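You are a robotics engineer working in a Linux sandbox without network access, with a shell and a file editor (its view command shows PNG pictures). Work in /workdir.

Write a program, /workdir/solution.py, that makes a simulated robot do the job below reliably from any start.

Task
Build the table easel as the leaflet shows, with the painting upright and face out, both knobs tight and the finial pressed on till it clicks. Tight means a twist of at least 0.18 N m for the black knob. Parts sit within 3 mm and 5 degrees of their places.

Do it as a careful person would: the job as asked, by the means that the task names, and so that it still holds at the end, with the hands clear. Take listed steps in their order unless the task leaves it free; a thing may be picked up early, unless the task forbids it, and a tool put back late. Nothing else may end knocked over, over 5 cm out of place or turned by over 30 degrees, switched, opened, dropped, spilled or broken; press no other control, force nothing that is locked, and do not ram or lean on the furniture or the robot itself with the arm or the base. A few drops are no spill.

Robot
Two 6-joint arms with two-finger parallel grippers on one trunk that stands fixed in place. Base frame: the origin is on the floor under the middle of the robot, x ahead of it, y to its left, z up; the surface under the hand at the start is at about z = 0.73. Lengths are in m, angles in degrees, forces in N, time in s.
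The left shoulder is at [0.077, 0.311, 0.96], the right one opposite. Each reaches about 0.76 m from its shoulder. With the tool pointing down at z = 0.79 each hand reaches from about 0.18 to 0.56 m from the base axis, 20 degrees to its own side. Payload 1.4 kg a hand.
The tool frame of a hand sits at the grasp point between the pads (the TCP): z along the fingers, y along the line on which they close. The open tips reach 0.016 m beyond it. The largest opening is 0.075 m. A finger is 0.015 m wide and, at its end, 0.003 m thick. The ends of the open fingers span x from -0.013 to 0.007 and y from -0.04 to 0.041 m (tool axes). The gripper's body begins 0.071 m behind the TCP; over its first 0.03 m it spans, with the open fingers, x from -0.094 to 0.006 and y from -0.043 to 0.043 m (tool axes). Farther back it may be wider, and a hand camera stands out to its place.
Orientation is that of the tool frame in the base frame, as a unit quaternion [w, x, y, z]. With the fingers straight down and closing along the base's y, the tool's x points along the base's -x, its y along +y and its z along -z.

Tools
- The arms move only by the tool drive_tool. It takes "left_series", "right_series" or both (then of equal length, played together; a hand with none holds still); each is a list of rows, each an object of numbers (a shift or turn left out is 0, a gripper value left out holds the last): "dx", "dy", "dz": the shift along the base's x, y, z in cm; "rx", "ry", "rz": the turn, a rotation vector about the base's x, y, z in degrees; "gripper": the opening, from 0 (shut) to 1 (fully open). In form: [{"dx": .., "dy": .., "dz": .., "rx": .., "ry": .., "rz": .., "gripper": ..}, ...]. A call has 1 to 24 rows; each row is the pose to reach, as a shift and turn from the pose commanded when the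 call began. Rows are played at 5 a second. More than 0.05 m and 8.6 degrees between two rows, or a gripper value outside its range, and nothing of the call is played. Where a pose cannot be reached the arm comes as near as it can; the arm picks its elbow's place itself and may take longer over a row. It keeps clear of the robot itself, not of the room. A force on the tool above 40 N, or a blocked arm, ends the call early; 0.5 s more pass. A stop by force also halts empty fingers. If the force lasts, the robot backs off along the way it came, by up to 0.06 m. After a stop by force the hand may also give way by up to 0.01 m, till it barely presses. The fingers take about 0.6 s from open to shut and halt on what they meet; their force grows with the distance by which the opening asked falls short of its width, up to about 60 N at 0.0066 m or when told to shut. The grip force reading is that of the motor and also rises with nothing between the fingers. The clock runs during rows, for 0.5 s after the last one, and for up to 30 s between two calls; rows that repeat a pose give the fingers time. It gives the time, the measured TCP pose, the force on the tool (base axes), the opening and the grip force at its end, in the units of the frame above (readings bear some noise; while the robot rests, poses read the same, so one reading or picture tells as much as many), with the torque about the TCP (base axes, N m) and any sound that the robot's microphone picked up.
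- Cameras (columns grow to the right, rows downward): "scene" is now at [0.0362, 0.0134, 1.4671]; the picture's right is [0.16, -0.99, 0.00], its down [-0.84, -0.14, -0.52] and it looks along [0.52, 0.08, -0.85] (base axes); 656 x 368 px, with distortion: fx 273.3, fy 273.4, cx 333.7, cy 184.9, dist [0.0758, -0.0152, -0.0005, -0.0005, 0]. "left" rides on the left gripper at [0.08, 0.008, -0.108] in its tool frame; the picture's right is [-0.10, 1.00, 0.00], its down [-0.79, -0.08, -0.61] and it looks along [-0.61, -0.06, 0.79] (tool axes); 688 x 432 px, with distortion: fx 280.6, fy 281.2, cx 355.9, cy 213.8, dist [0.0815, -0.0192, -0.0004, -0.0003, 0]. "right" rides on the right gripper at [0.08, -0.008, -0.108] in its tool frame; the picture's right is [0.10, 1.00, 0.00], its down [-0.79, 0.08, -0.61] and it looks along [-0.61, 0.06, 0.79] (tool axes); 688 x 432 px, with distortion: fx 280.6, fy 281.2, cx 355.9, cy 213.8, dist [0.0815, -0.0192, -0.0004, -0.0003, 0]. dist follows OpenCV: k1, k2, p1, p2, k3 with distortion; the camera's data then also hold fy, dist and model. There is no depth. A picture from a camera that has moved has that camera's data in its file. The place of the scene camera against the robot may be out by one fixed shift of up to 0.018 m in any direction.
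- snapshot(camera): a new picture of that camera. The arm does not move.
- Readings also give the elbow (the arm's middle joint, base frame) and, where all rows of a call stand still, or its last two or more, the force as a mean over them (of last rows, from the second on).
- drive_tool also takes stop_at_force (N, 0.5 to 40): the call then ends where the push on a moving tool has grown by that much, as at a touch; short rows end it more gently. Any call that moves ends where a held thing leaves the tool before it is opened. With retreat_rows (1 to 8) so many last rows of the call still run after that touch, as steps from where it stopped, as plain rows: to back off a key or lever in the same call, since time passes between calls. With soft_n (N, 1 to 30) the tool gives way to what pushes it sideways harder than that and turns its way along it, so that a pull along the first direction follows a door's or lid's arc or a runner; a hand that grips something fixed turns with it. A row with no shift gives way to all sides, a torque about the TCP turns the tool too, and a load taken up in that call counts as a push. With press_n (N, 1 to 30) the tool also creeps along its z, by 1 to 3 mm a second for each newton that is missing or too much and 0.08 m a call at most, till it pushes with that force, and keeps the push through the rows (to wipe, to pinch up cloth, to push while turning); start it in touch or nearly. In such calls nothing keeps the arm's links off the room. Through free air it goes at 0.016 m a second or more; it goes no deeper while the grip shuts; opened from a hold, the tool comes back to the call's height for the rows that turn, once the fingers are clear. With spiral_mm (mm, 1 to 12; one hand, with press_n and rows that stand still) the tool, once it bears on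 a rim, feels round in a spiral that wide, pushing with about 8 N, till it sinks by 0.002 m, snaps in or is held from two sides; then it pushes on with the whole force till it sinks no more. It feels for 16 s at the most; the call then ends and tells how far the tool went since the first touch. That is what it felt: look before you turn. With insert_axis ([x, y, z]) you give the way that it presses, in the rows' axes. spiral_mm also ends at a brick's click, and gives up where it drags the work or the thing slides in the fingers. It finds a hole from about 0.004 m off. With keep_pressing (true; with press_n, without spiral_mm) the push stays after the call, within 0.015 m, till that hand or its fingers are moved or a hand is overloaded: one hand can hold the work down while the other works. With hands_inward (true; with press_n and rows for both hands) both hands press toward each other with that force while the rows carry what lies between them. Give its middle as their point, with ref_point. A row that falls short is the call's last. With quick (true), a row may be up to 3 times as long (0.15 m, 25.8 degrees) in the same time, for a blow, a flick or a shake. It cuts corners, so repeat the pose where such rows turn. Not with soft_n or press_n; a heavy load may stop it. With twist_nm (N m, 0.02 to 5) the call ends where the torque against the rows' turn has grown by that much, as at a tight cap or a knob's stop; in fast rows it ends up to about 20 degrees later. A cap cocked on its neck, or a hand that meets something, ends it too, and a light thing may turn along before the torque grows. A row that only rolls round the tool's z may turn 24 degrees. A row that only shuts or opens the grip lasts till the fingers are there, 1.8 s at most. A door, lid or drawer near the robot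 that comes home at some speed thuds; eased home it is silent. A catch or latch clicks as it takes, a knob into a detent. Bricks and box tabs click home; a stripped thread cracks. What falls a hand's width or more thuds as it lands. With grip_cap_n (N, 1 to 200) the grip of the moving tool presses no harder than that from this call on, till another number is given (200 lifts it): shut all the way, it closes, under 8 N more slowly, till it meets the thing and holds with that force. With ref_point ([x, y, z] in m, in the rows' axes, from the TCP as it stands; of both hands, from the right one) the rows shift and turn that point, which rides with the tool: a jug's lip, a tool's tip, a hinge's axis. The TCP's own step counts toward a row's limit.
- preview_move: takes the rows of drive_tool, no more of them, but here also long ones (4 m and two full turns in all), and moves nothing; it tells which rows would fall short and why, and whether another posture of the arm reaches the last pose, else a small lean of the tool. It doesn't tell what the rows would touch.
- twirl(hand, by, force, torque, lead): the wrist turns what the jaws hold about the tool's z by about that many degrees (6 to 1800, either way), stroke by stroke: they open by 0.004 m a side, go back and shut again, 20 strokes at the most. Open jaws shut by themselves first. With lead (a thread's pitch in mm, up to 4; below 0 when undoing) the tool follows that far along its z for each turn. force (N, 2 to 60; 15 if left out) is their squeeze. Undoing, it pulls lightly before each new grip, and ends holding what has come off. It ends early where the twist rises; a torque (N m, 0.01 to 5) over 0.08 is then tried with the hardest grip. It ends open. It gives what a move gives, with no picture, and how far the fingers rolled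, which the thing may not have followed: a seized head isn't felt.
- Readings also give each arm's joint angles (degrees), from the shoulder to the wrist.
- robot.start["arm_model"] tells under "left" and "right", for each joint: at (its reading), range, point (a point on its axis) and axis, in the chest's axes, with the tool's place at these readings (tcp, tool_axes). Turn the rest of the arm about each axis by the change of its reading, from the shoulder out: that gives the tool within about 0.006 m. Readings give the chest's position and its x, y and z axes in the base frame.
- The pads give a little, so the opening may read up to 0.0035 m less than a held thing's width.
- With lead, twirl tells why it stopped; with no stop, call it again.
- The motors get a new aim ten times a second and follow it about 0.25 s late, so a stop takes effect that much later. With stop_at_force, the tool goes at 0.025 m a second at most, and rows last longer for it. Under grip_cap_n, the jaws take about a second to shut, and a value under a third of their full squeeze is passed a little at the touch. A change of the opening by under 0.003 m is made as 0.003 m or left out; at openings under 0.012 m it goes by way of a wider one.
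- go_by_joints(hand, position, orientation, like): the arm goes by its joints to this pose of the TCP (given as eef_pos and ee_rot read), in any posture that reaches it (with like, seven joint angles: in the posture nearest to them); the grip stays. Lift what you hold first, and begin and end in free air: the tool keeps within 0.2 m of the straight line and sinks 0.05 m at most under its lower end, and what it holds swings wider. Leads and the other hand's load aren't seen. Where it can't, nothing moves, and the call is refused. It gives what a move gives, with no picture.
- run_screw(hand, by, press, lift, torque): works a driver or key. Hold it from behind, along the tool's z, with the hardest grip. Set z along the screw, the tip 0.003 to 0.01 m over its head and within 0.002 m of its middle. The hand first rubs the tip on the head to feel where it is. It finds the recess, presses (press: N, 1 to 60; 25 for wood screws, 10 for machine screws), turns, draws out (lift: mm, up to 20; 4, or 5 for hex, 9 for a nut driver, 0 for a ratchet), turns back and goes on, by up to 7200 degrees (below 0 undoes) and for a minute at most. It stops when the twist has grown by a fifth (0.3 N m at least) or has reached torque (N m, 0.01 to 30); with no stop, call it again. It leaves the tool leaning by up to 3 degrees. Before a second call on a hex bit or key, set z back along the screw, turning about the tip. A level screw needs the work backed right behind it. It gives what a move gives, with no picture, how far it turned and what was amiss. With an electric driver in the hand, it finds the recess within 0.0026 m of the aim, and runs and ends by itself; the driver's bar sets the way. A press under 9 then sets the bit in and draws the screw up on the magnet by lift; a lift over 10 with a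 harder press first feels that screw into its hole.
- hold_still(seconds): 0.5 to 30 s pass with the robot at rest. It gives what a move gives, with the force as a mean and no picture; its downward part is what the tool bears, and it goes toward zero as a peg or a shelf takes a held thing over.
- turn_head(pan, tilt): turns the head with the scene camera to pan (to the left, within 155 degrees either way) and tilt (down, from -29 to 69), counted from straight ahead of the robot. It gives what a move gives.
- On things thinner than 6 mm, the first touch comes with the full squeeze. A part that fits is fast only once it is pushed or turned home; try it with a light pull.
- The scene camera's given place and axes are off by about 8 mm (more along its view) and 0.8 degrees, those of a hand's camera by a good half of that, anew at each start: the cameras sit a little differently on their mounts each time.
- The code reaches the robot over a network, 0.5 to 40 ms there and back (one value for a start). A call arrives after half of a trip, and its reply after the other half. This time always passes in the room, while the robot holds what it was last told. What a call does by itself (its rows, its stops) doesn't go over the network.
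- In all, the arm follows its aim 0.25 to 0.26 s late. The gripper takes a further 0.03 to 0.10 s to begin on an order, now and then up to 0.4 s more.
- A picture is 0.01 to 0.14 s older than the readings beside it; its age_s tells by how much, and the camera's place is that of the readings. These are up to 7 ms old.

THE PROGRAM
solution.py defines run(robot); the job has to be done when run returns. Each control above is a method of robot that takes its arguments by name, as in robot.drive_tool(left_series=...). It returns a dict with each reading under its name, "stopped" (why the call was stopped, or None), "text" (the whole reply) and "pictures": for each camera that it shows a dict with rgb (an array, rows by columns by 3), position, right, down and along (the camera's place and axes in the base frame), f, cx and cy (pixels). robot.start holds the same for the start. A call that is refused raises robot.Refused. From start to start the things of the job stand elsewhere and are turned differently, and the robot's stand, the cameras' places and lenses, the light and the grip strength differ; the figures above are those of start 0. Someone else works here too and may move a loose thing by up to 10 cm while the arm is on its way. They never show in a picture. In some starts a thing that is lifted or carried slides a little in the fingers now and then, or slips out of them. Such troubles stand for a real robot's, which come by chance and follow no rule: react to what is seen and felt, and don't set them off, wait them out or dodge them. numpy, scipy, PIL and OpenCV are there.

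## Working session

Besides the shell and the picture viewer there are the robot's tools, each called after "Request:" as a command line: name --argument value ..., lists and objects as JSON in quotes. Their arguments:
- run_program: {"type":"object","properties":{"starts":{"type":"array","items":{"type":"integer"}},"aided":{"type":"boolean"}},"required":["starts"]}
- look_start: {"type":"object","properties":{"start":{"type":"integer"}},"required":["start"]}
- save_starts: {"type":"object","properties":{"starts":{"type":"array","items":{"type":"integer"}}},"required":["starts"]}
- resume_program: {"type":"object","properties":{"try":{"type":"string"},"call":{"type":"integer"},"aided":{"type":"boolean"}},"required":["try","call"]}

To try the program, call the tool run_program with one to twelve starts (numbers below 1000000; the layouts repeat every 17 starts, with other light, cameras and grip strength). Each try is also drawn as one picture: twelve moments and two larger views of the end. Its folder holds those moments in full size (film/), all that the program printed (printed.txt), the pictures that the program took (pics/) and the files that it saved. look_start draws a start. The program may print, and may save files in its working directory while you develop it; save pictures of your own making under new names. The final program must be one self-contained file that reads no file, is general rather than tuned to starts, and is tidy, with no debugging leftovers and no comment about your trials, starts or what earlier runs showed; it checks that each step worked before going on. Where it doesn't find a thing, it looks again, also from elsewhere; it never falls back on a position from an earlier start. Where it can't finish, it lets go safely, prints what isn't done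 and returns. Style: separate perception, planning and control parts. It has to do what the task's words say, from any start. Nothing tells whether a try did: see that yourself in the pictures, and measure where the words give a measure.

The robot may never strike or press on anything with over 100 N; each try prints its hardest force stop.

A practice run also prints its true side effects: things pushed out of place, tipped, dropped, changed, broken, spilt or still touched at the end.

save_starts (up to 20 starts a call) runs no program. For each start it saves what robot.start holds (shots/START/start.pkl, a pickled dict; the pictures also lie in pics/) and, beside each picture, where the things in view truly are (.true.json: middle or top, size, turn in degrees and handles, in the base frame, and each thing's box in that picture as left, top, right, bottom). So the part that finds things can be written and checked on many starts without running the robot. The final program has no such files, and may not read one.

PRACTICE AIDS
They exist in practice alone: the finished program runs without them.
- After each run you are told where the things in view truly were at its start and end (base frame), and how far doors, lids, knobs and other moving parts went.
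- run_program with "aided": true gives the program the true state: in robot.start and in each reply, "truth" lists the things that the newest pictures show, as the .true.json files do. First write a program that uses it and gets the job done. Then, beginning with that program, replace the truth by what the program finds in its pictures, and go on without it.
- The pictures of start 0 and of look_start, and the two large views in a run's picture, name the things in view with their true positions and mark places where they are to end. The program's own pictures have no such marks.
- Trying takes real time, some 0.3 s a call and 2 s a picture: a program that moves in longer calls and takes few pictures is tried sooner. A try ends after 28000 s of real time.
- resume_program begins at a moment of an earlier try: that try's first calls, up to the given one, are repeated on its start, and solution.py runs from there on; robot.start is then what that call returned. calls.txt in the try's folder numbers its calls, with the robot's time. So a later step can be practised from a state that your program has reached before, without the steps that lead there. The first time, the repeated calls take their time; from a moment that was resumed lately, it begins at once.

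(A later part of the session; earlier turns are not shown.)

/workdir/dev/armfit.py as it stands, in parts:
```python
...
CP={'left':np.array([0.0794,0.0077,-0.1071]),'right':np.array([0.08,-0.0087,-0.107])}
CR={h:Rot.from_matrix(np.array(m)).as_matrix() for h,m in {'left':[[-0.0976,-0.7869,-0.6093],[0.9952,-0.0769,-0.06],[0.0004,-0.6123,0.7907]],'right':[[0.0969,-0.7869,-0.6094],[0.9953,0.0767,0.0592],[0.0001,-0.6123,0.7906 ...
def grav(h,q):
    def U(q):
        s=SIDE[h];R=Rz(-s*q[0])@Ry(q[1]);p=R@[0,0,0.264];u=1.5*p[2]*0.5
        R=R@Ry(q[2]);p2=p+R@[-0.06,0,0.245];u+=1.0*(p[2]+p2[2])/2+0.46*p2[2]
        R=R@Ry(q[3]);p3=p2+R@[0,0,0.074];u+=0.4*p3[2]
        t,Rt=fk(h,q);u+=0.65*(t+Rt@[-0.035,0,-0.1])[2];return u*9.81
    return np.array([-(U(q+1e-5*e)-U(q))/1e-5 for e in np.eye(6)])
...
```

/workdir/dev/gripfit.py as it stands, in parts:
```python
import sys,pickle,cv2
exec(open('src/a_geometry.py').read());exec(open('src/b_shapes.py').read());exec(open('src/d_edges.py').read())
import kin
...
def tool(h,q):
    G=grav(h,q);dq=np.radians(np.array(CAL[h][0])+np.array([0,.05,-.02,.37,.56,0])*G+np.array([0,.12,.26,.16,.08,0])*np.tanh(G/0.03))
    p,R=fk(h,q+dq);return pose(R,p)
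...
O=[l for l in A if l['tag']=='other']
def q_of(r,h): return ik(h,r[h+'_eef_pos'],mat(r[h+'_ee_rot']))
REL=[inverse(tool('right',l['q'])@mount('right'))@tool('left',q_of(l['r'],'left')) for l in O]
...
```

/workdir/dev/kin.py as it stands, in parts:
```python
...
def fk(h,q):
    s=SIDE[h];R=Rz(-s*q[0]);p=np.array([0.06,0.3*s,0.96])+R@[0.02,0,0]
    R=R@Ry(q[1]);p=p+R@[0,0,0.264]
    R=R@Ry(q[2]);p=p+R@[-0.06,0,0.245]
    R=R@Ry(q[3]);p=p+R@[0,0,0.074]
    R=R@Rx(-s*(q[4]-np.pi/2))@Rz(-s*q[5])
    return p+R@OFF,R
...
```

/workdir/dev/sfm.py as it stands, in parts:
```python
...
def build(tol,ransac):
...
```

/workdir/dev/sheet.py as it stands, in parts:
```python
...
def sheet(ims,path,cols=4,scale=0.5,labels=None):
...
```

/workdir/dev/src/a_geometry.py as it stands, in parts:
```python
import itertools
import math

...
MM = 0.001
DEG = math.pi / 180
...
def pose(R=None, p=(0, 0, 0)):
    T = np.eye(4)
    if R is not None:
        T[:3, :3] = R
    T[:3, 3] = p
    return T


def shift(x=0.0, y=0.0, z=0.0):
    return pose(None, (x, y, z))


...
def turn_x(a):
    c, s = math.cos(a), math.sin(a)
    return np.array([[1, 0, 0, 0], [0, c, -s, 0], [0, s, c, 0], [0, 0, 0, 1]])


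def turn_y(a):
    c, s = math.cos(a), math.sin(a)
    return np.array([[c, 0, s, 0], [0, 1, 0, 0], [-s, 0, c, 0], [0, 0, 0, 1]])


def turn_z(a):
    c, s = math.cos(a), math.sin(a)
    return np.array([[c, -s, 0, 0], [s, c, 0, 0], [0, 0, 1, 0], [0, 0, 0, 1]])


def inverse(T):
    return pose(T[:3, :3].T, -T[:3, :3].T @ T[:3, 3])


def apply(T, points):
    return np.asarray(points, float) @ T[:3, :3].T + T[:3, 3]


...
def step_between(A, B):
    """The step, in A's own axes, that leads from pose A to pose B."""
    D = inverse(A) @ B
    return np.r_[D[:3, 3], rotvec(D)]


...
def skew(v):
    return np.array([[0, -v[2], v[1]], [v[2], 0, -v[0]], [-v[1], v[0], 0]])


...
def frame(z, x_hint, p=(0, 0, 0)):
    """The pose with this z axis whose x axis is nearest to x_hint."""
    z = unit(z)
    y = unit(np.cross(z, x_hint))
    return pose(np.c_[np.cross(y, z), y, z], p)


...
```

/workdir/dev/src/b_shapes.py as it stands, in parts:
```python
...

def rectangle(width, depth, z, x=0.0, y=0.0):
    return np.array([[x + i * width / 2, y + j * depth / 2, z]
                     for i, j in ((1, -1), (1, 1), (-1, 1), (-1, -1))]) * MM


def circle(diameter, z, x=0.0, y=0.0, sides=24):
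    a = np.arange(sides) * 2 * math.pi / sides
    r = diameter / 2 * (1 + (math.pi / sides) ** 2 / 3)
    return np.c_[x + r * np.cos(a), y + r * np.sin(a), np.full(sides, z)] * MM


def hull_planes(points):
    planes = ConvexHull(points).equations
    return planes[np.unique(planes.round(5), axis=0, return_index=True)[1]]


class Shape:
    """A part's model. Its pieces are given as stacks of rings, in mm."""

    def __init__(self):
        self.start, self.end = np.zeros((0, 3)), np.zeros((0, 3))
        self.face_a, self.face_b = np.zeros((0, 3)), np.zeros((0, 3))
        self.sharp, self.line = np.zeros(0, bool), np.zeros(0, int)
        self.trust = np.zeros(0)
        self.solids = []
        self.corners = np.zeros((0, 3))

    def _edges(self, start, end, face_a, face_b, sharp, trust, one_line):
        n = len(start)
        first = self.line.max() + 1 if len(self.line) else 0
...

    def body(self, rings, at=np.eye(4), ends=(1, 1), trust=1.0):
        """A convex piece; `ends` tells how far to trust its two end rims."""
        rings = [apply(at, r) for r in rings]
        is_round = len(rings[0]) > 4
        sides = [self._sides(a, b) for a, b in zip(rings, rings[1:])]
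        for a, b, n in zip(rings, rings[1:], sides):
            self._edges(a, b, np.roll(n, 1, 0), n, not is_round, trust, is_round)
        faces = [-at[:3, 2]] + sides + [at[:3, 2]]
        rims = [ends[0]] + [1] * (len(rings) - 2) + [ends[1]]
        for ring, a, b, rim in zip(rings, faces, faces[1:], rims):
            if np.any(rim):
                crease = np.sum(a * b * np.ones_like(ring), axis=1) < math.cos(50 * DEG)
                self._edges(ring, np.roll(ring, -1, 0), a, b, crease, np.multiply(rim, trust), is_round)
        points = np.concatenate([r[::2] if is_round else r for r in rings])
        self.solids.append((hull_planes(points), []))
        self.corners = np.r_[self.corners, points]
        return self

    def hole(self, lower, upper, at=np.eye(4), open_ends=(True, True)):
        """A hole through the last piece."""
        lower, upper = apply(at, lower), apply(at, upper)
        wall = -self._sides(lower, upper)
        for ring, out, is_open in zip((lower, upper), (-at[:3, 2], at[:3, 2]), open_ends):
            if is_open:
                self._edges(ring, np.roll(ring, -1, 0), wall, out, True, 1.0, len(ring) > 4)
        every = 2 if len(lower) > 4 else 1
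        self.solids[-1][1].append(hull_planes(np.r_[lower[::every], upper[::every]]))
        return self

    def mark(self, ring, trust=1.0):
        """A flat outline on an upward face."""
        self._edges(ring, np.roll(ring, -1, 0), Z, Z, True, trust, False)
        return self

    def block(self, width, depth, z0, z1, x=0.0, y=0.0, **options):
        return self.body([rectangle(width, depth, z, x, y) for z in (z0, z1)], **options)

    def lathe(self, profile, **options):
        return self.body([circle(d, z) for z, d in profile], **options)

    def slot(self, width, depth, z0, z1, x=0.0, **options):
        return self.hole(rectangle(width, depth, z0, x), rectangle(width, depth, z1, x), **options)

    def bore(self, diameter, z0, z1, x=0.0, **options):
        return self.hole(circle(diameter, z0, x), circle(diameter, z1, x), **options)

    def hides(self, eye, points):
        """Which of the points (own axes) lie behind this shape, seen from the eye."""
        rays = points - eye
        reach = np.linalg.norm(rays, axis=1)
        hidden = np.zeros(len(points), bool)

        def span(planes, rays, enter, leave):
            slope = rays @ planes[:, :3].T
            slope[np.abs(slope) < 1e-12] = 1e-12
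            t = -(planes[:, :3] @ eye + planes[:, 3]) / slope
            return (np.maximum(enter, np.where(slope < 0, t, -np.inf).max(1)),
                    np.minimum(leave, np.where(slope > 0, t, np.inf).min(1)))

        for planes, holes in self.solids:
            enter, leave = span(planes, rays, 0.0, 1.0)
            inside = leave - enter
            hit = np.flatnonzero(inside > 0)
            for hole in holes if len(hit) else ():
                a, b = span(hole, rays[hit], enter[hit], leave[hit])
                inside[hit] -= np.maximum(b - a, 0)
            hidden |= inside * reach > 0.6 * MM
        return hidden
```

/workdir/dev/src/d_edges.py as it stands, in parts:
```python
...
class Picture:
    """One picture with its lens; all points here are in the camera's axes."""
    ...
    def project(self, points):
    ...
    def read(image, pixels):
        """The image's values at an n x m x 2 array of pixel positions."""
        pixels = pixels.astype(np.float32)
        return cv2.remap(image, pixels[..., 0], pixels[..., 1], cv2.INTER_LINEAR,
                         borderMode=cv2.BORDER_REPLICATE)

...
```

View /tmp/a0.png

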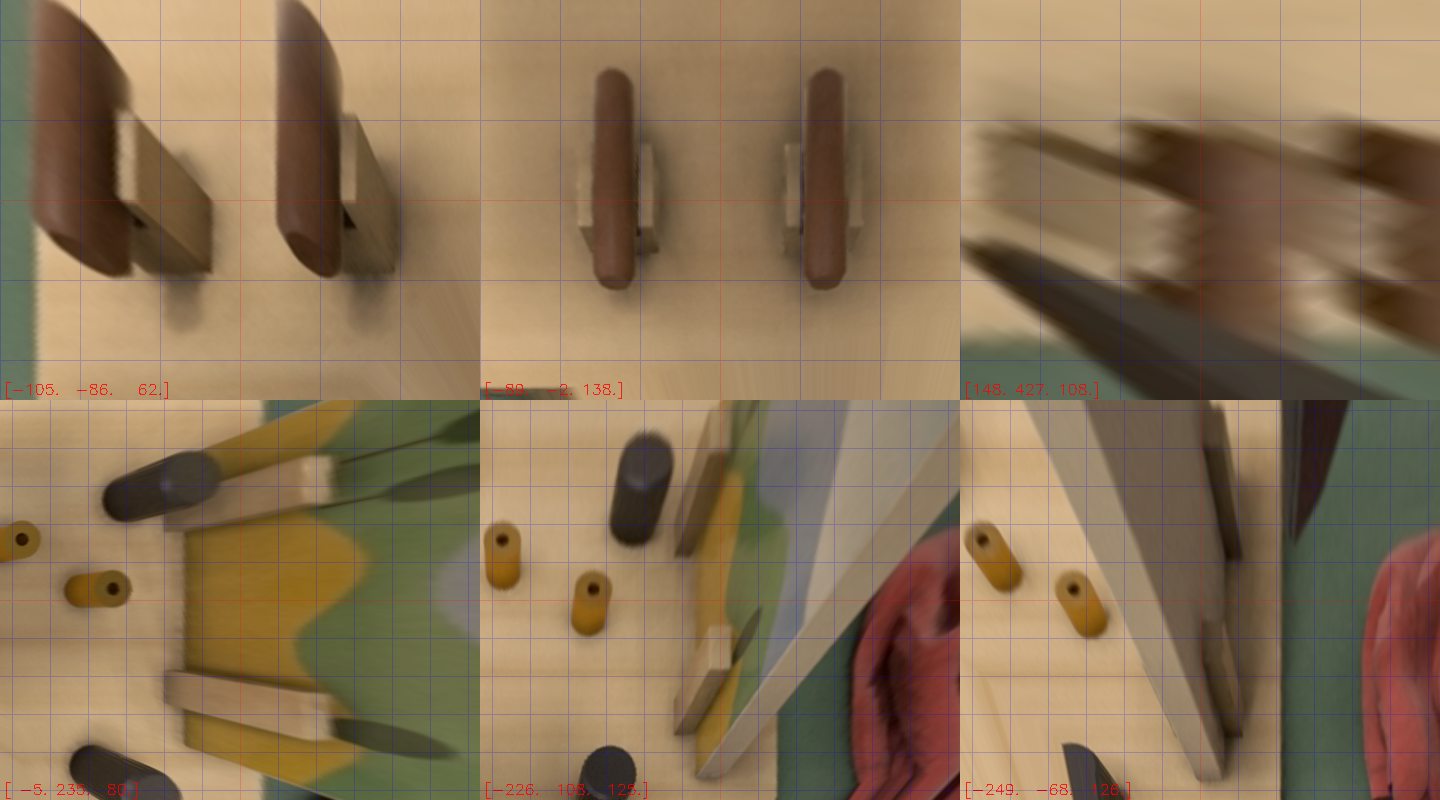

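```bash
cd /workdir/dev
python - <<'E'
import re
s=open('src/b_shapes.py').read()
s=s.replace('''        self.corners = np.zeros((0, 3))

''','''        self.corners = np.zeros((0, 3))
        self.skin, self.skin_normal, self.skin_colour = np.zeros((0, 3)), np.zeros((0, 3)), np.zeros(0, int)

''',1)
s=s.replace('''    def body(self, rings, at=np.eye(4), ends=(1, 1), trust=1.0):
        """A convex piece; `ends` tells how far to trust its two end rims."""''','''    def _cover(self, points, colour, count=360):
        """Strews points of one colour evenly over a convex piece."""
        hull = ConvexHull(points)
        a, b, c = points[hull.simplices].transpose(1, 0, 2)
        area = np.cumsum(np.linalg.norm(np.cross(b - a, c - a), axis=1))
        k = np.arange(count)
        facet = np.searchsorted(area, (k + 0.5) / count * area[-1])
        u, v = np.sqrt(k * 0.7549 % 1)[:, None], (k * 0.5698 % 1)[:, None]
        self.skin = np.r_[self.skin, (1 - u) * a[facet] + u * (1 - v) * b[facet] + u * v * c[facet]]
        self.skin_normal = np.r_[self.skin_normal, hull.equations[facet, :3]]
        self.skin_colour = np.r_[self.skin_colour, np.full(count, COLOURS.index(colour))]

    def paint(self, colour, low, high):
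        """Gives the skin within a box (mm) another colour, or none."""
        inside = np.all((self.skin >= np.multiply(low, MM)) & (self.skin <= np.multiply(high, MM)), axis=1)
        self.skin_colour[inside] = COLOURS.index(colour) if colour else -1
        return self

    def body(self, rings, colour=None, at=np.eye(4), ends=(1, 1), trust=1.0):
        """A convex piece; `ends` tells how far to trust its two end rims."""''')
s=s.replace('''        self.corners = np.r_[self.corners, points]
        return self
''','''        self.corners = np.r_[self.corners, points]
        if colour:
            self._cover(points, colour)
        return self
''')
s=s.replace('''        self.solids[-1][1].append(hull_planes(np.r_[lower[::every], upper[::every]]))
''','''        planes = hull_planes(np.r_[lower[::every], upper[::every]])
        self.solids[-1][1].append(planes)
        self.skin_colour[np.all(self.skin @ planes[:, :3].T + planes[:, 3] < MM, axis=1)] = -1
''')
s=s.replace('''def rectangle(''','''COLOURS = ("beech", "birch", "walnut", "brass", "black", "canvas", "sky", "field", "table", "other")


def rectangle(''',1)
open('src/b_shapes.py','w').write(s)
E
cat > src/c1_parts.py <<'E'
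# ======================================================================
# The easel's parts: their shapes, how they rest, and where to grip them
# ======================================================================

TABLE_Z = 0.73
PITCH = 66
# The frame of the easel in that of its base: on top of the beam, z along the bars, -y to the front.
EASEL = shift(0, 7.4 * MM, 47.3 * MM) @ turn_x(-10 * DEG)


def at_mm(x=0.0, y=0.0, z=0.0):
    return shift(x * MM, y * MM, z * MM)


def box(width, depth, z0, z1, x=0.0, y=0.0, at=np.eye(4)):
    """An obstacle, given in mm: its pose and its half sizes."""
    return at @ at_mm(x, y, (z0 + z1) / 2), np.array([width, depth, z1 - z0]) * MM / 2


@dataclass(eq=False)
class Kind:
    """What is known of one kind of part. Each grip is (middle in mm, closing axis, width in mm, cost)."""
    name: str
    shape: Shape
    boxes: list
    rests: list = field(default_factory=lambda: [np.eye(4)])
    twins: list = field(default_factory=lambda: [np.eye(4)])
    is_round: bool = False
    grips: list = field(default_factory=list)
    mass: float = 0.0

    def __post_init__(self):
        self.middle = (self.shape.corners.min(0) + self.shape.corners.max(0)) / 2
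        self.radius = np.linalg.norm(self.shape.corners - self.middle, axis=1).max()
        self.rests = [self.set_down(rest) for rest in self.rests]

    def set_down(self, T):
        """That attitude, with the middle over the origin and the lowest point at z = 0."""
        middle = apply(T, self.middle)
        return shift(-middle[0], -middle[1], -apply(T, self.shape.corners)[:, 2].min()) @ T

    def alike(self, step=15 * DEG):
        """The motions that leave the part looking as it did."""
        spins = [turn_z(a) for a in np.arange(0, 2 * math.pi - 1e-6, step)] if self.is_round else [np.eye(4)]
        return np.array([twin @ spin for twin in self.twins for spin in spins])


def make_base():
    shape = Shape().block(200, 170, 0, 13.6, colour="walnut", ends=(0.3, 0.5), trust=0.6)
    shape.mark(rectangle(100.4, 14.3, 13.9, 0, -66)).paint(None, (-53, -76, 10), (53, -56, 15))
    shape.paint("brass", (-48, -72, 10), (48, -60, 15))
    shape.block(188, 42, -42, 0, colour="beech", at=EASEL, ends=(0, 1))
    for x, width in ((-PITCH, 22.4), (0, 26.3), (PITCH, 22.4)):
        shape.slot(width, 16.3, -20, 0, x, at=EASEL, open_ends=(False, True))
    grips = [(apply(EASEL, (x * MM, 0, -13 * MM)) / MM, EASEL[:3, 1], 42, abs(x) / 25) for x in range(-40, 41, 20)]
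    return Kind("base", shape, [box(200, 170, 0, 14), box(188, 42, -40, 0, at=EASEL)], grips=grips, mass=0.45)


def make_bar(name, width, length, tip_diameter, total):
    shape = Shape().body([rectangle(width - 3, 12.8, 0), rectangle(width, 15.8, 3), rectangle(width, 15.8, length - 6.7),
                          rectangle(width - 6.1, 10, length)], "beech")
    if name == "upright":
        shape.bore(10.3, -7.9, 7.9, at=at_mm(z=54) @ turn_x(90 * DEG))
    shape.lathe([(length, tip_diameter), (total - 1.2, tip_diameter), (total, tip_diameter - 2.4)], ends=(0, 1))
    grips = [((0, 0, z), axis, across, abs(z - 105) / 50)
             for z in range(75, 181, 15) for axis, across in ((X, width), (Y, 16))]
    return Kind(name, shape, [box(width, 16, 0, length), box(tip_diameter, tip_diameter, length, total)],
                rests=[turn_x(90 * DEG), turn_y(90 * DEG)], twins=[np.eye(4), turn_z(math.pi)], grips=grips, mass=0.06)


def make_peg():
    shape = Shape().lathe([(-24, 6.6), (-22.5, 9.6), (22.5, 9.6), (24, 6.6)], colour="walnut")
    grips = [((0, 0, z), X, 9.7, cost) for z, cost in ((-21, 0.4), (-18, 0), (-14, 0), (0, 0))]
    return Kind("peg", shape, [box(9.7, 9.7, -24, 24)], rests=[turn_x(90 * DEG)],
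                twins=[np.eye(4), turn_x(math.pi)], is_round=True, grips=grips)


def make_ledge():
    shape = Shape().block(188, 50, 0, 13.8, y=-8, colour="beech", ends=(1, [1, 1, 1, 0]))
    for x, width in ((-PITCH, 23.2), (0, 27.2), (PITCH, 23.2)):
        shape.slot(width, 17.2, 0, 13.8, x)
    shape.block(188, 6, 13.8, 20.5, y=-30, ends=(0, 1), trust=0.6)
    grips = [((x, -8, 8), Y, 50, abs(x) / 40) for x in range(-60, 61, 20)]
    grips += [((x, -28, 10.3), Z, 20.6, 0.3 + abs(x) / 40) for x in range(-60, 61, 30)]
    grips += [((x, 6, 7), Z, 14, 0.8) for x in (-33, 33)]
    return Kind("ledge", shape, [box(188, 50, 0, 14, y=-8), box(188, 6, 14, 21, y=-30)],
                rests=[np.eye(4), turn_x(171 * DEG), turn_x(90 * DEG), turn_x(-90 * DEG)], grips=grips, mass=0.08)


def make_painting():
    shape = Shape().block(170, 15.7, 0, 110, colour="canvas", ends=(0.3, 1))
    shape.paint(None, (-86, -9, -1), (86, -7.5, 111))
    shape.paint("sky", (-86, -9, 80), (30, -7.5, 108)).paint("field", (-86, -9, 2), (86, -7.5, 32))
    grips = [((x, 0, 99), Y, 16, abs(x) / 50) for x in range(-70, 71, 14)]
    grips += [((x, 0, z), Y, 16, 2.0) for x in (-74, 74) for z in (30, 55, 80)]
    grips += [((x, 0, 11), Y, 16, 2.0) for x in (-40, 0, 40)]
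    return Kind("painting", shape, [box(170, 16, 0, 110)],
                rests=[np.eye(4), turn_x(-90 * DEG), turn_x(90 * DEG)], grips=grips, mass=0.06)


def make_holder():
    shape = Shape().block(47.8, 49.8, 0, 13.8, y=-8, colour="walnut", ends=([1, 1, 1, 0], 1)).slot(27.2, 17.2, 0, 13.8)
    shape.block(47.5, 5.8, -5.8, 0, y=-30, ends=(1, 0), trust=0.6)
    grips = [((0, y, 7), X, 48, abs(y + 8) / 30) for y in (-22, -8, 6)]
    grips += [((x, -8, 7), Y, 50, abs(x) / 30) for x in (-12, 0, 12)]
    return Kind("holder", shape, [box(48, 50, 0, 14, y=-8), box(48, 6, -6, 0, y=-30)],
                rests=[turn_y(math.pi), turn_x(-8 * DEG), turn_x(90 * DEG), turn_y(90 * DEG), turn_y(-90 * DEG)],
                grips=grips, mass=0.02)


def make_rail():
    shape = Shape().block(172, 31.9, -6.9, 6.9, colour="beech").slot(27.2, 17.2, -6.9, 6.9)
    shape.bore(7.3, -6.9, 6.9, PITCH).bore(7.3, -6.9, 6.9, -PITCH)
    grips = [((x, 0, 0), Y, 32, x / 40) for x in (0, 20, 40, 60)] + [((x, 0, 0), Z, 14, 1.0) for x in (33,)]
    return Kind("rail", shape, [box(172, 32, -7, 7)], rests=[np.eye(4), turn_x(90 * DEG)],
                twins=[np.eye(4), turn_z(math.pi), turn_x(math.pi), turn_y(math.pi)], grips=grips, mass=0.05)


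def make_collar():
    shape = Shape().lathe([(-4.5, 19.9), (4.5, 19.9)], colour="brass").bore(6.7, -4.5, 4.5)
    return Kind("collar", shape, [box(18, 18, -4.5, 4.5)], rests=[np.eye(4), turn_x(90 * DEG)],
                twins=[np.eye(4), turn_x(math.pi)], is_round=True,
                grips=[((0, 0, 0), X, 20, 0), ((0, 0, 0), Z, 9, 1.0)], mass=0.02)


def make_knob():
    shape = Shape().lathe([(0, 27.7), (14, 27.7), (15.5, 24.7)], colour="black")
    return Kind("knob", shape, [box(25, 25, 0, 16)], rests=[np.eye(4), turn_x(math.pi), turn_x(90 * DEG)],
                is_round=True, grips=[((0, 0, 8), X, 28, 0), ((0, 0, 8), Z, 16, 1.0)], mass=0.01)


def make_finial():
    shape = Shape().lathe([(0, 18), (11.6, 18), (13.9, 13.9)], colour="walnut", ends=(1, 0))
    shape.lathe([(13.9, 13.9), (22, 23.4), (27.2, 23.4), (30.6, 19.7), (36.8, 4.3)], colour="walnut", ends=(0, 1))
    return Kind("finial", shape, [box(17, 17, 0, 18), box(21, 21, 18, 36)], rests=[turn_x(82 * DEG), np.eye(4)],
                is_round=True, grips=[((0, 0, 24.5), X, 23.6, 0), ((0, 0, 6), X, 18, 0.2)], mass=0.01)


def make_tray():
    shape = Shape().block(300, 290, 0, 5.9, colour="birch", ends=(0.3, 1))
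    for y in (-35, 35):
        shape.block(300, 9.8, 5.9, 14, y=y, ends=(0, 1), trust=0.4)
    return Kind("tray", shape, [box(300, 290, 0, 6)] + [box(300, 10, 6, 14, y=y) for y in (-35, 35)],
                twins=[np.eye(4), turn_z(math.pi)])


def make_board():
    """The fittings board, with the pegs' cradles at -y and the painting's blocks at +x."""
    shape = Shape().block(280, 290, 0, 5.6, colour="birch", ends=(0.3, 1))
    boxes = [box(280, 290, 0, 6)] + [box(17, 20, 6, 19, x, -100) for x in (-100, -50)]
    boxes += [box(6, 20, 6, 34, 100 + side, y) for side in (-12, 12) for y in (-45, 45)]
    return Kind("board", shape, boxes)


KINDS = {kind.name: kind for kind in (
    make_base(), make_bar("upright", 22, 219, 5.8, 250), make_bar("mast", 26, 241, 8, 252), make_peg(), make_ledge(),
    make_painting(), make_holder(), make_rail(), make_collar(), make_knob(), make_finial(), make_tray(), make_board())}
HOW_MANY = {name: 2 if name in ("upright", "peg", "collar", "knob") else 1 for name in KINDS}


E
cat > src/c2_robot.py <<'E'
# ======================================================================
# The robot's body: kinematics (for one posture or an array of them) and shapes
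# ======================================================================

SIDE = {"left": 1.0, "right": -1.0}
HANDS = tuple(SIDE)
OTHER = {"left": "right", "right": "left"}
JOINT_LOW = np.array([-148, -88, 2, -88, 2, -118]) * DEG
JOINT_HIGH = np.array([173, 118, 175, 88, 178, 118]) * DEG
TOOL_OFFSET = np.array([0.044, 0, 0.1663])
FULL_OPENING = 0.075
CAMERA_MOUNT = {
    hand: frame((-0.6093, -0.06 * s, 0.7907), (-0.0972 * s, 0.9952, 0), (0.0797, 0.0082 * s, -0.107))
    for hand, s in SIDE.items()}


def joint_axes(hand):
    s = SIDE[hand]
    return np.array([-s * Z, Y, Y, Y, -s * X, -s * Z])


def link_frames(hand, q):
    """The poses of the six links and of the tool: ... x 7 x 4 x 4."""
    q = np.asarray(q, float) - (0, 0, 0, 0, math.pi / 2, 0)
    origins = ((0.06, 0.3 * SIDE[hand], 0.96), (0.02, 0, 0), (0, 0, 0.264), (-0.06, 0, 0.245), (0, 0, 0.074), (0, 0, 0))
    frames, T = [], np.eye(4)
    for j, (origin, axis) in enumerate(zip(origins, joint_axes(hand))):
        K = np.zeros((4, 4))
        K[:3, :3] = skew(axis)
        angle = q[..., j, None, None]
        T = T @ (pose(None, origin) + np.sin(angle) * K + (1 - np.cos(angle)) * (K @ K))
        frames.append(T)
    return np.stack(frames + [T @ pose(None, TOOL_OFFSET)], -3)


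def tool_at(hand, q):
    return link_frames(hand, q)[..., 6, :, :]


def joints_for(hand, T):
    """The joint angles that put the tool at T; NaN where it is out of reach."""
    s, R = SIDE[hand], T[..., :3, :3]
    wrist = T[..., :3, 3] - R @ TOOL_OFFSET - (0.06, 0.3 * s, 0.96)
    swing = np.arctan2(wrist[..., 1], wrist[..., 0])
    cos, sin = np.cos(swing)[..., None], np.sin(swing)[..., None]
    ahead, aside = cos * R[..., 0, :] + sin * R[..., 1, :], cos * R[..., 1, :] - sin * R[..., 0, :]
    pitch = (np.arctan2(ahead[..., 2], R[..., 2, 2]) + math.pi / 3) % (2 * math.pi) - math.pi / 3
    r = np.hypot(wrist[..., 0], wrist[..., 1]) - 0.02 - 0.074 * np.sin(pitch)
    z = wrist[..., 2] - 0.074 * np.cos(pitch)
    upper, lower = 0.264, math.hypot(0.06, 0.245)
    c = (r * r + z * z - upper ** 2 - lower ** 2) / (2 * upper * lower)
    bend = np.arccos(np.where(np.abs(c) <= 1, c, np.nan))
    shoulder = np.arctan2(r, z) - np.arctan2(lower * np.sin(bend), upper + lower * c)
    elbow = bend + math.atan2(0.06, 0.245)
    return np.stack([-s * swing, shoulder, elbow, pitch - shoulder - elbow,
                     math.pi / 2 + s * np.arcsin(np.clip(aside[..., 2], -1, 1)),
                     -s * np.arctan2(aside[..., 0], aside[..., 1])], -1)


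def joint_room(q):
    """How far the nearest joint is from its limit, a stretched elbow or a folded wrist."""
    low = JOINT_LOW + np.array([0, 0, 26, 0, 8, 0]) * DEG
    high = JOINT_HIGH - np.array([0, 0, 12, 0, 8, 0]) * DEG
    return np.nan_to_num(np.minimum(q - low, high - q).min(-1), nan=-1.0)


def world_axes(hand, frames):
    return np.einsum("...jab,jb->...ja", frames[..., :6, :3, :3], joint_axes(hand))


def jacobian(hand, q):
    """The tool's step, in its own axes, for a turn of each joint: 6 x 6."""
    frames = link_frames(hand, q)
    axes, R = world_axes(hand, frames), frames[6, :3, :3]
    return np.c_[np.cross(axes, frames[6, :3, 3] - frames[:6, :3, 3]) @ R, axes @ R].T


def gravity_torques(hand, q, load=0.0):
    """The torque that the weight of the arm and its load puts on each joint."""
    frames = link_frames(hand, q)
    axes, torques = world_axes(hand, frames), 0.0
    for link, middle, mass in ((1, (0, 0, 0.132), 1.5), (2, (-0.044, 0, 0.161), 1.46), (3, (0, 0, 0.074), 0.4),
                               (6, (-0.035, 0, -0.1), 0.65), (6, (0, 0, 0.01), load)):
        lever = (frames[..., link, :3, :] @ np.r_[middle, 1])[..., None, :] - frames[..., :6, :3, 3]
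        torques = torques - 9.81 * mass * np.cross(axes, lever)[..., 2] * (np.arange(6) <= link)
    return torques


# A finger's cross-sections: z, the span in x, and the span in y from the pad outward (mm).
FINGER = np.array([(-60.5, -80, 7.2, 2.95, 26.6), (-32.5, -49, 6.0, 2.16, 16.45),
                   (-10.5, -29.2, 5.9, 0.72, 7.36), (16.2, -6, 5.9, 0.0, 2.75)])


def make_finger(side):
    rings = [rectangle(x1 - x0, y1 - y0, z, (x0 + x1) / 2, side * (y0 + y1) / 2) for z, x0, x1, y0, y1 in FINGER]
    shape = Shape()
    for k in range(3):
        shape.body(rings[k:k + 2], ends=(0, int(k == 2)))
    x, _, z = (shape.start + shape.end).T / 2 / MM
    outward = (side * shape.face_a[:, 1] > 0.5) | (side * shape.face_b[:, 1] > 0.5)
    shape.trust[(z < -33) | ((x < -5) & (z < 10) & outward)] = 0
    return shape.block(104, 27, -75, -56, -44, side * 15, trust=0)


def make_link_shapes():
    """Rough shapes of the links, enough to tell what they hide: (link, shape) pairs."""
    hand = Shape().block(106, 90, -92, -63, -44).block(58, 58, -165, -92, -44).block(24, 30, -110, -92, -84)
    wrist = Shape().block(130, 66, -33, 33, -30)
    return [(6, hand), (4, wrist), (3, Shape().block(84, 70, -40, 50, -8)),
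            (2, Shape().block(66, 66, 0, 245, -56)), (1, Shape().block(80, 90, -40, 305))]


FINGER_SHAPES = {side: make_finger(side) for side in (1, -1)}
LINK_SHAPES = make_link_shapes()
CAMERA_SHAPE = Shape().block(104, 12, -126, -113, 32).block(34, 32, -132, -102, 86)


def finger_balls():
    """Balls (x, y, z, radius) that fill the finger on the +y side, with its pad at y = 0."""
    balls, z = [], 14.8
    while z > -58:
        x0, x1, y0, y1 = (np.interp(z, FINGER[:, 0], FINGER[:, k]) for k in range(1, 5))
        r = (y1 - y0) / 2
        for x in np.linspace(x0 + 1.2 * r, x1 - 0.9 * r, math.ceil((x1 - x0) / max(2 * r, 4.5))):
            balls.append((x, y0 + r, z, r))
        z -= max(1.5 * r, 4.0)
    balls += [(x, y, -61, 8) for x in (-89, -76, 0) for y in (9, 20)]
    return np.array(balls) * MM


FINGER_BALLS = finger_balls()
BODY_BALLS = MM * np.array(
    [(x, y, -78, 14) for x in np.linspace(-84, -5, 5) for y in (-31, -10, 10, 31)]
    + [(-84, 0, -98, 14)] + [(-44, 0, z, 29) for z in (-105, -125, -145)]
    + [(x, 0, -119, 8) for x in (-5, 10, 25, 40, 55, 68)] + [(85, y, -115, 15) for y in (-6, 6)])
LINK_BALLS = [(link, MM * np.array(balls)) for link, balls in (
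    (4, [(0, 0, 0, 38), (-40, 0, 0, 38), (-66, 0, 0, 37)]),
    (3, [(0, 0, 0, 46), (-35, 0, 36, 34)]),
    (2, [(-58, 0, z, 36) for z in (60, 105, 150, 195)]),
    (1, [(0, 0, z, 48) for z in (90, 150, 210)] + [(0, 0, 264, 62)]))]


def hand_balls(*openings):
    """Balls that fill the hand, with the fingers at each of the openings."""
    fingers = [(FINGER_BALLS + (0, opening / 2, 0, 0)) * (1, side, 1, 1) for opening in openings for side in (1, -1)]
    return np.concatenate(fingers + [BODY_BALLS])


def place_balls(T, balls):
    """Balls (m x 4) moved by one pose or many: ... x m x 4."""
    centres = balls[:, :3] @ np.swapaxes(T[..., :3, :3], -1, -2) + T[..., None, :3, 3]
    return np.concatenate([centres, np.broadcast_to(balls[:, 3:], centres.shape[:-1] + (1,))], -1)


def arm_balls(frames, in_hand):
    return np.concatenate([place_balls(frames[..., 6, :, :], in_hand)]
                          + [place_balls(frames[..., link, :, :], balls) for link, balls in LINK_BALLS], -2)


E
sed -i 's/^import math$/import math\nfrom dataclasses import dataclass, field/' src/a_geometry.py
cat > build.py <<'E'
import glob,sys,py_compile,os
os.chdir('/workdir/dev')
src=''.join(open(f).read().rstrip('\n')+'\n\n\n' for f in sorted(glob.glob('src/*.py'))).rstrip('\n')+'\n'
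open('lib.py','w').write(src);py_compile.compile('lib.py',doraise=True)
if len(sys.argv)>1:
    extra=''.join('\n\n'+open(f).read() for f in sys.argv[1:] if f!='final')
    open('../solution.py','w').write(src+extra);py_compile.compile('../solution.py',doraise=True)
print(src.count('\n'),'lines')
E
python build.py && cat > /tmp/c.py <<'E'
import os;os.chdir('/workdir/dev');import sys;sys.path.insert(0,'.')
from gripfit import O,A,REL,sheet,q_of,tool,mount,CR,CP,grav
import kin
from lib import *
rng=np.random.default_rng(0)
for h in HANDS:
    q=rng.uniform([-1,-.5,.6,-1.4,.3,-2],[1,1,2.5,1.4,2.8,2],(500,6));T=tool_at(h,q);e=np.nanmax(abs(joints_for(h,T)-q),1);print(np.mean(e<1e-6),abs(T[0,:3,3]-kin.fk(h,q[0])[0]).max(),gravity_torques(h,q[0]).round(3),grav(h,q[0]).round(3),step_between(CAMERA_MOUNT[h],pose(CR[h],CP[h])).round(4))
print(len(hand_balls(.03)))
ims=[]
for k in (0,2,3,4,5,6):
    l=O[k];P=Picture(l['pic']);ql=q_of(l['r'],'left');F=link_frames('left',ql);F=inverse(F[6])@F;B=arm_balls(REL[k]@F,hand_balls(.03))
    im=(255*(P.rgb[:,:,::-1]/255.)**.6).astype(np.uint8).copy()
    for b in B:
        if b[2]>.05: cv2.circle(im,tuple((P.project(b[:3])*16).astype(int)),int(16*b[3]/b[2]*280),(0,255,0),1,cv2.LINE_AA,4)
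    ims.append(im[::-1,::-1][90:])
sheet(ims,'/tmp/a0.png',2,1)
E
python /tmp/c.py
```

```text
754 lines
0.986 0.0 [ 0.     0.036  0.839 -0.775  0.18   0.042] [-0.     0.091  0.895 -0.775  0.18   0.042] [-0.0005  0.0003  0.0001 -0.     -0.      0.0001]
0.98 0.0 [ 0.    11.245  5.855  0.967 -0.022 -0.05 ] [-0.    11.243  5.853  0.967 -0.022 -0.05 ] [-0.0005 -0.0003 -0.0002 -0.0001 -0.0008  0.0002]
160
```

View /tmp/a0.png

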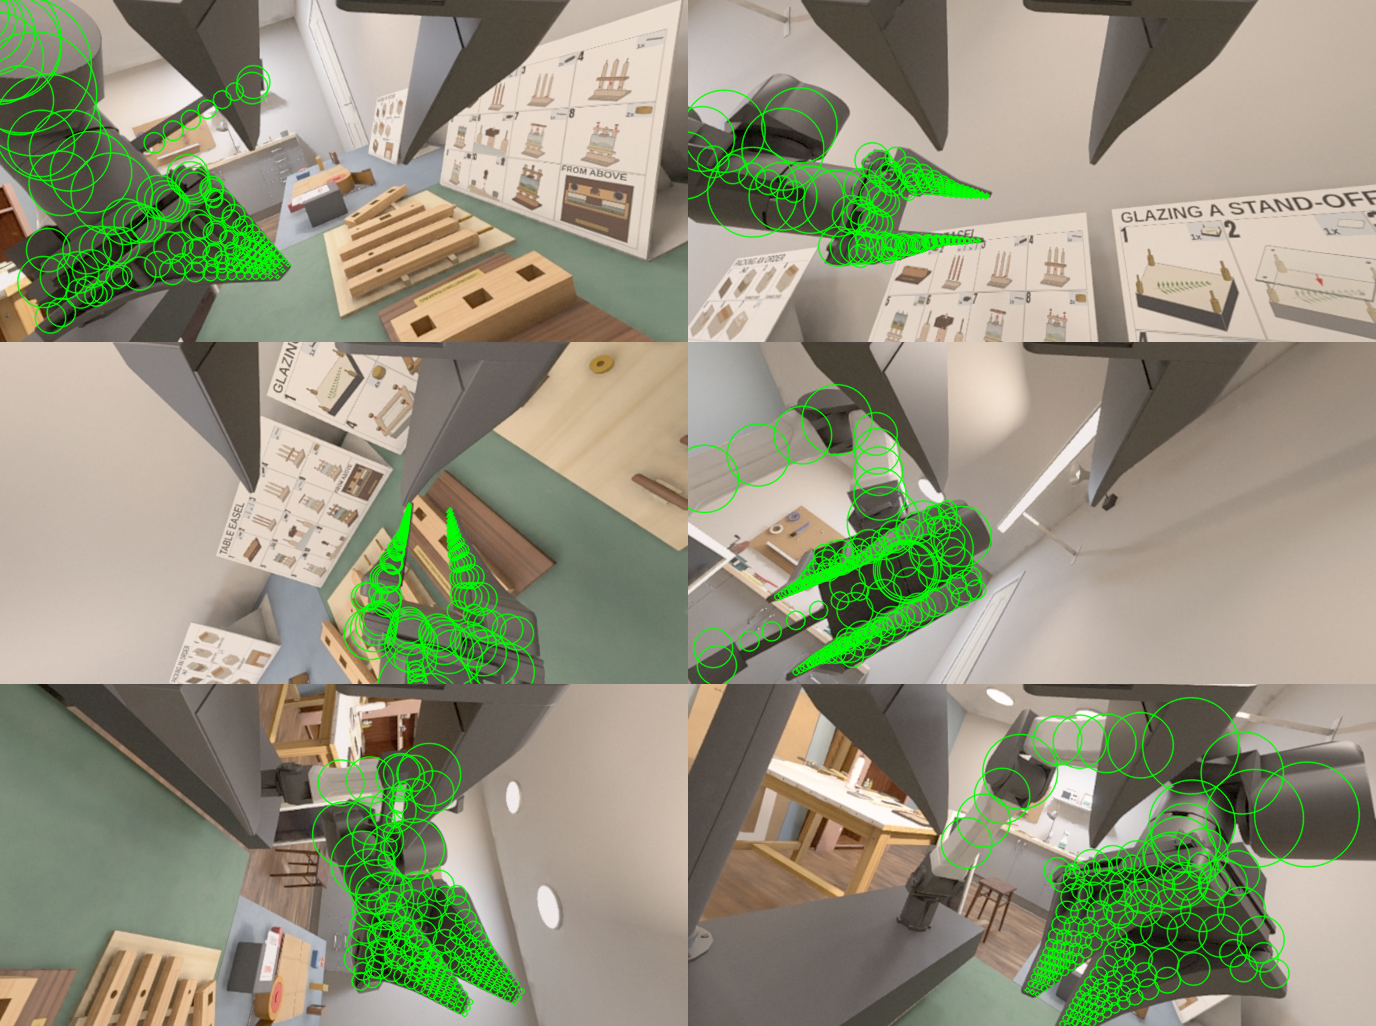

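```bash
cd /workdir/dev && python - <<'E'
import re
s=open('src/b_shapes.py').read()
s=s.replace('''class Shape:
''','''@dataclass(eq=False)
class Solid:
    """A convex piece: its corners, the planes that bound it, and those of its holes."""
    corners: np.ndarray
    planes: np.ndarray
    holes: list


class Shape:
''')
s=s.replace("self.solids.append((hull_planes(points), []))","self.solids.append(Solid(points, hull_planes(points), []))")
s=s.replace("self.solids[-1][1].append(planes)","self.solids[-1].holes.append(planes)")
s=s.replace('''        for planes, holes in self.solids:
            enter, leave = span(planes, rays, 0.0, 1.0)''','''        for solid in self.solids:
            enter, leave = span(solid.planes, rays, 0.0, 1.0)''').replace("for hole in holes if len(hit)","for hole in solid.holes if len(hit)")
s=s.replace('''    def hides(self''','''    def balls(self):
        """Balls (x, y, z, radius) that roughly fill the shape."""
        balls = []
        for solid in self.solids:
            low, high = solid.corners.min(0), solid.corners.max(0)
            radius = (high - low).min() / 2
            counts = np.ceil((high - low - 2 * radius) / max(1.5 * radius, 12 * MM) - 1e-6).astype(int) + 1
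            axes = [np.linspace(a + radius, b - radius, n) for a, b, n in zip(low, high, counts)]
            balls += [(*centre, radius) for centre in itertools.product(*axes)]
        return np.array(balls)

    def hides(self''')
open('src/b_shapes.py','w').write(s)
s=open('src/c1_parts.py').read()
s=re.sub(r'def box\(.*?\n\n\n','',s,flags=re.S,count=1)
s=s.replace("    boxes: list\n","")
s=re.sub(r', \[box\([^\n]*?\)\](?=,|\))','',s)
s=s.replace(' + [box(300, 10, 6, 14, y=y) for y in (-35, 35)]','')
s=s[:s.index('def make_tray')]+'''def make_tray():
    shape = Shape().block(300, 290, 0, 5.9, colour="birch", ends=(0.3, 1))
    for y in (-35, 35):
        shape.block(300, 9.8, 5.9, 14, y=y, ends=(0, 1), trust=0.4)
    return Kind("tray", shape, twins=[np.eye(4), turn_z(math.pi)])


def make_board():
    """The fittings board, with the pegs' cradles at -y and the painting's blocks at +x."""
    shape = Shape().block(280, 290, 0, 5.8, colour="birch", ends=(0.3, 1))
    for x, side in itertools.product((-100, -50), (-7, 7)):
        shape.block(3, 20, 5.8, 19, x + side, -100, trust=0)
    for y, side in itertools.product((-45, 45), (-12, 12)):
        shape.block(6, 20, 5.8, 34, 100 + side, y, trust=0)
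    return Kind("board", shape)


'''+s[s.index('KINDS ='):]
s=s.replace("        self.rests = [self.set_down","        self.balls = self.shape.balls()\n        self.rests = [self.set_down")
open('src/c1_parts.py','w').write(s)
s=open('src/c2_robot.py').read()
s=s.replace("(-66, 0, 0, 37)","(-72, 0, 0, 38)")
s=s.replace('''    return shape.block(104, 27, -75, -56, -44, side * 15, trust=0)''','''    return shape.block(104, 27, -75, -54, -44, side * 15, trust=0)''')
s+='''def arm_shapes(frames, opening):
    """The (shape, pose) pairs of one arm, the two fingers first and the camera last."""
    fingers = [(FINGER_SHAPES[side], frames[6] @ shift(y=side * opening / 2)) for side in (1, -1)]
    return fingers + [(shape, frames[link]) for link, shape in LINK_SHAPES] + [(CAMERA_SHAPE, frames[6])]


TRUNK = Shape().block(400, 900, 700, 885, -40).block(110, 110, 885, 1400).block(200, 200, 1380, 1560)
'''
open('src/c2_robot.py','w').write(s)
E
grep -n "Kind(" src/c1_parts.py | cut -c1-150
cat > src/h_space.py <<'E'
# ======================================================================
# Planning, part 1: obstacles and grasps
# ======================================================================

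class Space:
    """The obstacles of one moment, from (shape, pose) pairs; the table is always one."""

    def __init__(self, placed, table=True):
        self.table, self.solids = table, []
        for shape, T in placed:
            for solid in shape.solids:
                corners, normals = apply(T, solid.corners), solid.planes[:, :3] @ T[:3, :3].T
                self.solids.append((corners.min(0), corners.max(0), normals.T.astype(np.float32),
                                    (solid.planes[:, 3] - normals @ T[:3, 3]).astype(np.float32)))

    def clearance(self, balls, enough=0.03):
        """For each set of balls (... x m x 4), about how far it is from any obstacle, up to `enough`."""
        flat = balls.reshape(-1, 4).astype(np.float32)
        x, y, z, r = np.ascontiguousarray(flat.T)
        gap = np.minimum(z - r - TABLE_Z, enough) if self.table else np.full(len(r), enough)
        reach = r + enough
        lows, highs = (x - reach, y - reach, z - reach), (x + reach, y + reach, z + reach)
        least, most = np.array([a.min(initial=9) for a in lows]), np.array([a.max(initial=-9) for a in highs])
        for low, high, normals, offsets in self.solids:
            if np.any(least > high) or np.any(most < low):
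                continue
            near = np.flatnonzero((lows[2] < high[2]) & (lows[1] < high[1]) & (highs[1] > low[1]))
            near = near[(lows[0][near] < high[0]) & (highs[0][near] > low[0]) & (highs[2][near] > low[2])]
            gap[near] = np.minimum(gap[near], (flat[near, :3] @ normals + offsets).max(1, initial=-9) - r[near])
        return gap.reshape(balls.shape[:-1]).min(-1)


@dataclass(eq=False)
class Grasps:
    """Parallel arrays: the tool's pose in the part's axes, the width gripped, and a cost."""
    tool: np.ndarray
    width: np.ndarray
    cost: np.ndarray

    def __len__(self):
        return len(self.cost)

    def pick(self, which):
        return Grasps(self.tool[which], self.width[which], self.cost[which])


# Where on the pad a grip's middle may lie (x and z in mm), and at what cost.
PAD_SPOTS = ((-5, 2, 0.0), (-3, 7, 0.25), (-1, 10.5, 0.7))


@functools.cache
def grasps_of(kind):
    """All the ways in which a hand can hold that kind of part."""
    tools, widths, costs = [], [], []
    own = Space([(kind.shape, np.eye(4))], table=False)
    for middle, axis, width, cost in kind.grips:
        start = frame(axis, X if abs(axis[2]) > 0.9 else Z, np.multiply(middle, MM))
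        for flip, (x, z, pad_cost) in itertools.product((1,) if kind.is_round and axis[2] == 0 else (1, -1), PAD_SPOTS):
            around = np.array([start @ turn_z(a) @ turn_x(flip * 90 * DEG) @ turn_y(90 * DEG) @ at_mm(-x, 0, -z)
                               for a in np.arange(0, 360, 7.5) * DEG])
            balls = place_balls(around, hand_balls((width + 8) * MM))
            fits = (own.clearance(balls) > 2 * MM) & (own.clearance(balls[:, -len(BODY_BALLS):]) > 6 * MM)
            tools += list(around[fits])
            widths += [width * MM] * fits.sum()
            costs += [cost + pad_cost] * fits.sum()
    return Grasps(np.array(tools), np.array(widths), np.array(costs))


E
sed -i 's/^import itertools$/import functools\nimport itertools/' src/a_geometry.py; python build.py && python - <<'E'
from lib import *
import time
for n,k in KINDS.items():
    t=time.time()
    if k.grips: g=grasps_of(k);print(n,len(g),len(k.balls),round(time.time()-t,2),g.tool[0,:3].round(2).tolist())
E
```

```text
51:    return Kind("base", shape, grips=grips, mass=0.45)
62:    return Kind(name, shape,
69:    return Kind("peg", shape, rests=[turn_x(90 * DEG)],
81:    return Kind("ledge", shape,
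92:    return Kind("painting", shape,
101:    return Kind("holder", shape,
110:    return Kind("rail", shape, rests=[np.eye(4), turn_x(90 * DEG)],
116:    return Kind("collar", shape, rests=[np.eye(4), turn_x(90 * DEG)],
123:    return Kind("knob", shape, rests=[np.eye(4), turn_x(math.pi), turn_x(90 * DEG)],
130:    return Kind("finial", shape, rests=[turn_x(82 * DEG), np.eye(4)],
138:    return Kind("tray", shape, twins=[np.eye(4), turn_z(math.pi)])
148:    return Kind("board", shape)
847 lines
base 340 260 0.06 [[-0.13, -0.0, 0.99, -0.04], [-0.17, 0.98, -0.02, 0.0], [-0.98, -0.17, -0.13, 0.03]]
upright 2492 40 0.19 [[-0.0, 1.0, 0.0, -0.0], [-0.92, -0.0, -0.38, -0.0], [-0.38, -0.0, 0.92, 0.07]]
mast 2418 42 0.18 [[-0.0, 1.0, 0.0, -0.0], [-0.92, -0.0, -0.38, -0.0], [-0.38, -0.0, 0.92, 0.07]]
peg 576 5 0.02 [[-0.0, 1.0, 0.0, -0.0], [-1.0, -0.0, 0.0, -0.0], [0.0, 0.0, 1.0, -0.02]]
ledge 2312 114 0.15 [[1.0, 0.0, -0.0, -0.06], [-0.0, 1.0, 0.0, -0.01], [0.0, 0.0, 1.0, 0.01]]
painting 2524 126 0.17 [[0.87, 0.0, 0.5, -0.07], [-0.0, 1.0, 0.0, -0.0], [-0.5, -0.0, 0.87, 0.09]]
holder 1728 21 0.06 [[-0.0, 1.0, 0.0, -0.0], [-1.0, -0.0, 0.0, -0.03], [0.0, 0.0, 1.0, 0.01]]
rail 1014 45 0.04 [[1.0, 0.0, -0.0, 0.0], [-0.0, 1.0, 0.0, -0.0], [0.0, 0.0, 1.0, -0.0]]
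collar 432 4 0.01 [[-0.0, 1.0, 0.0, -0.0], [-1.0, -0.0, 0.0, -0.0], [0.0, 0.0, 1.0, -0.0]]
knob 432 9 0.01 [[-0.0, 1.0, 0.0, -0.0], [-1.0, -0.0, 0.0, -0.0], [0.0, 0.0, 1.0, 0.01]]
finial 263 8 0.02 [[-0.0, 1.0, 0.0, -0.0], [-1.0, -0.0, 0.0, -0.0], [0.0, 0.0, 1.0, 0.02]]
```

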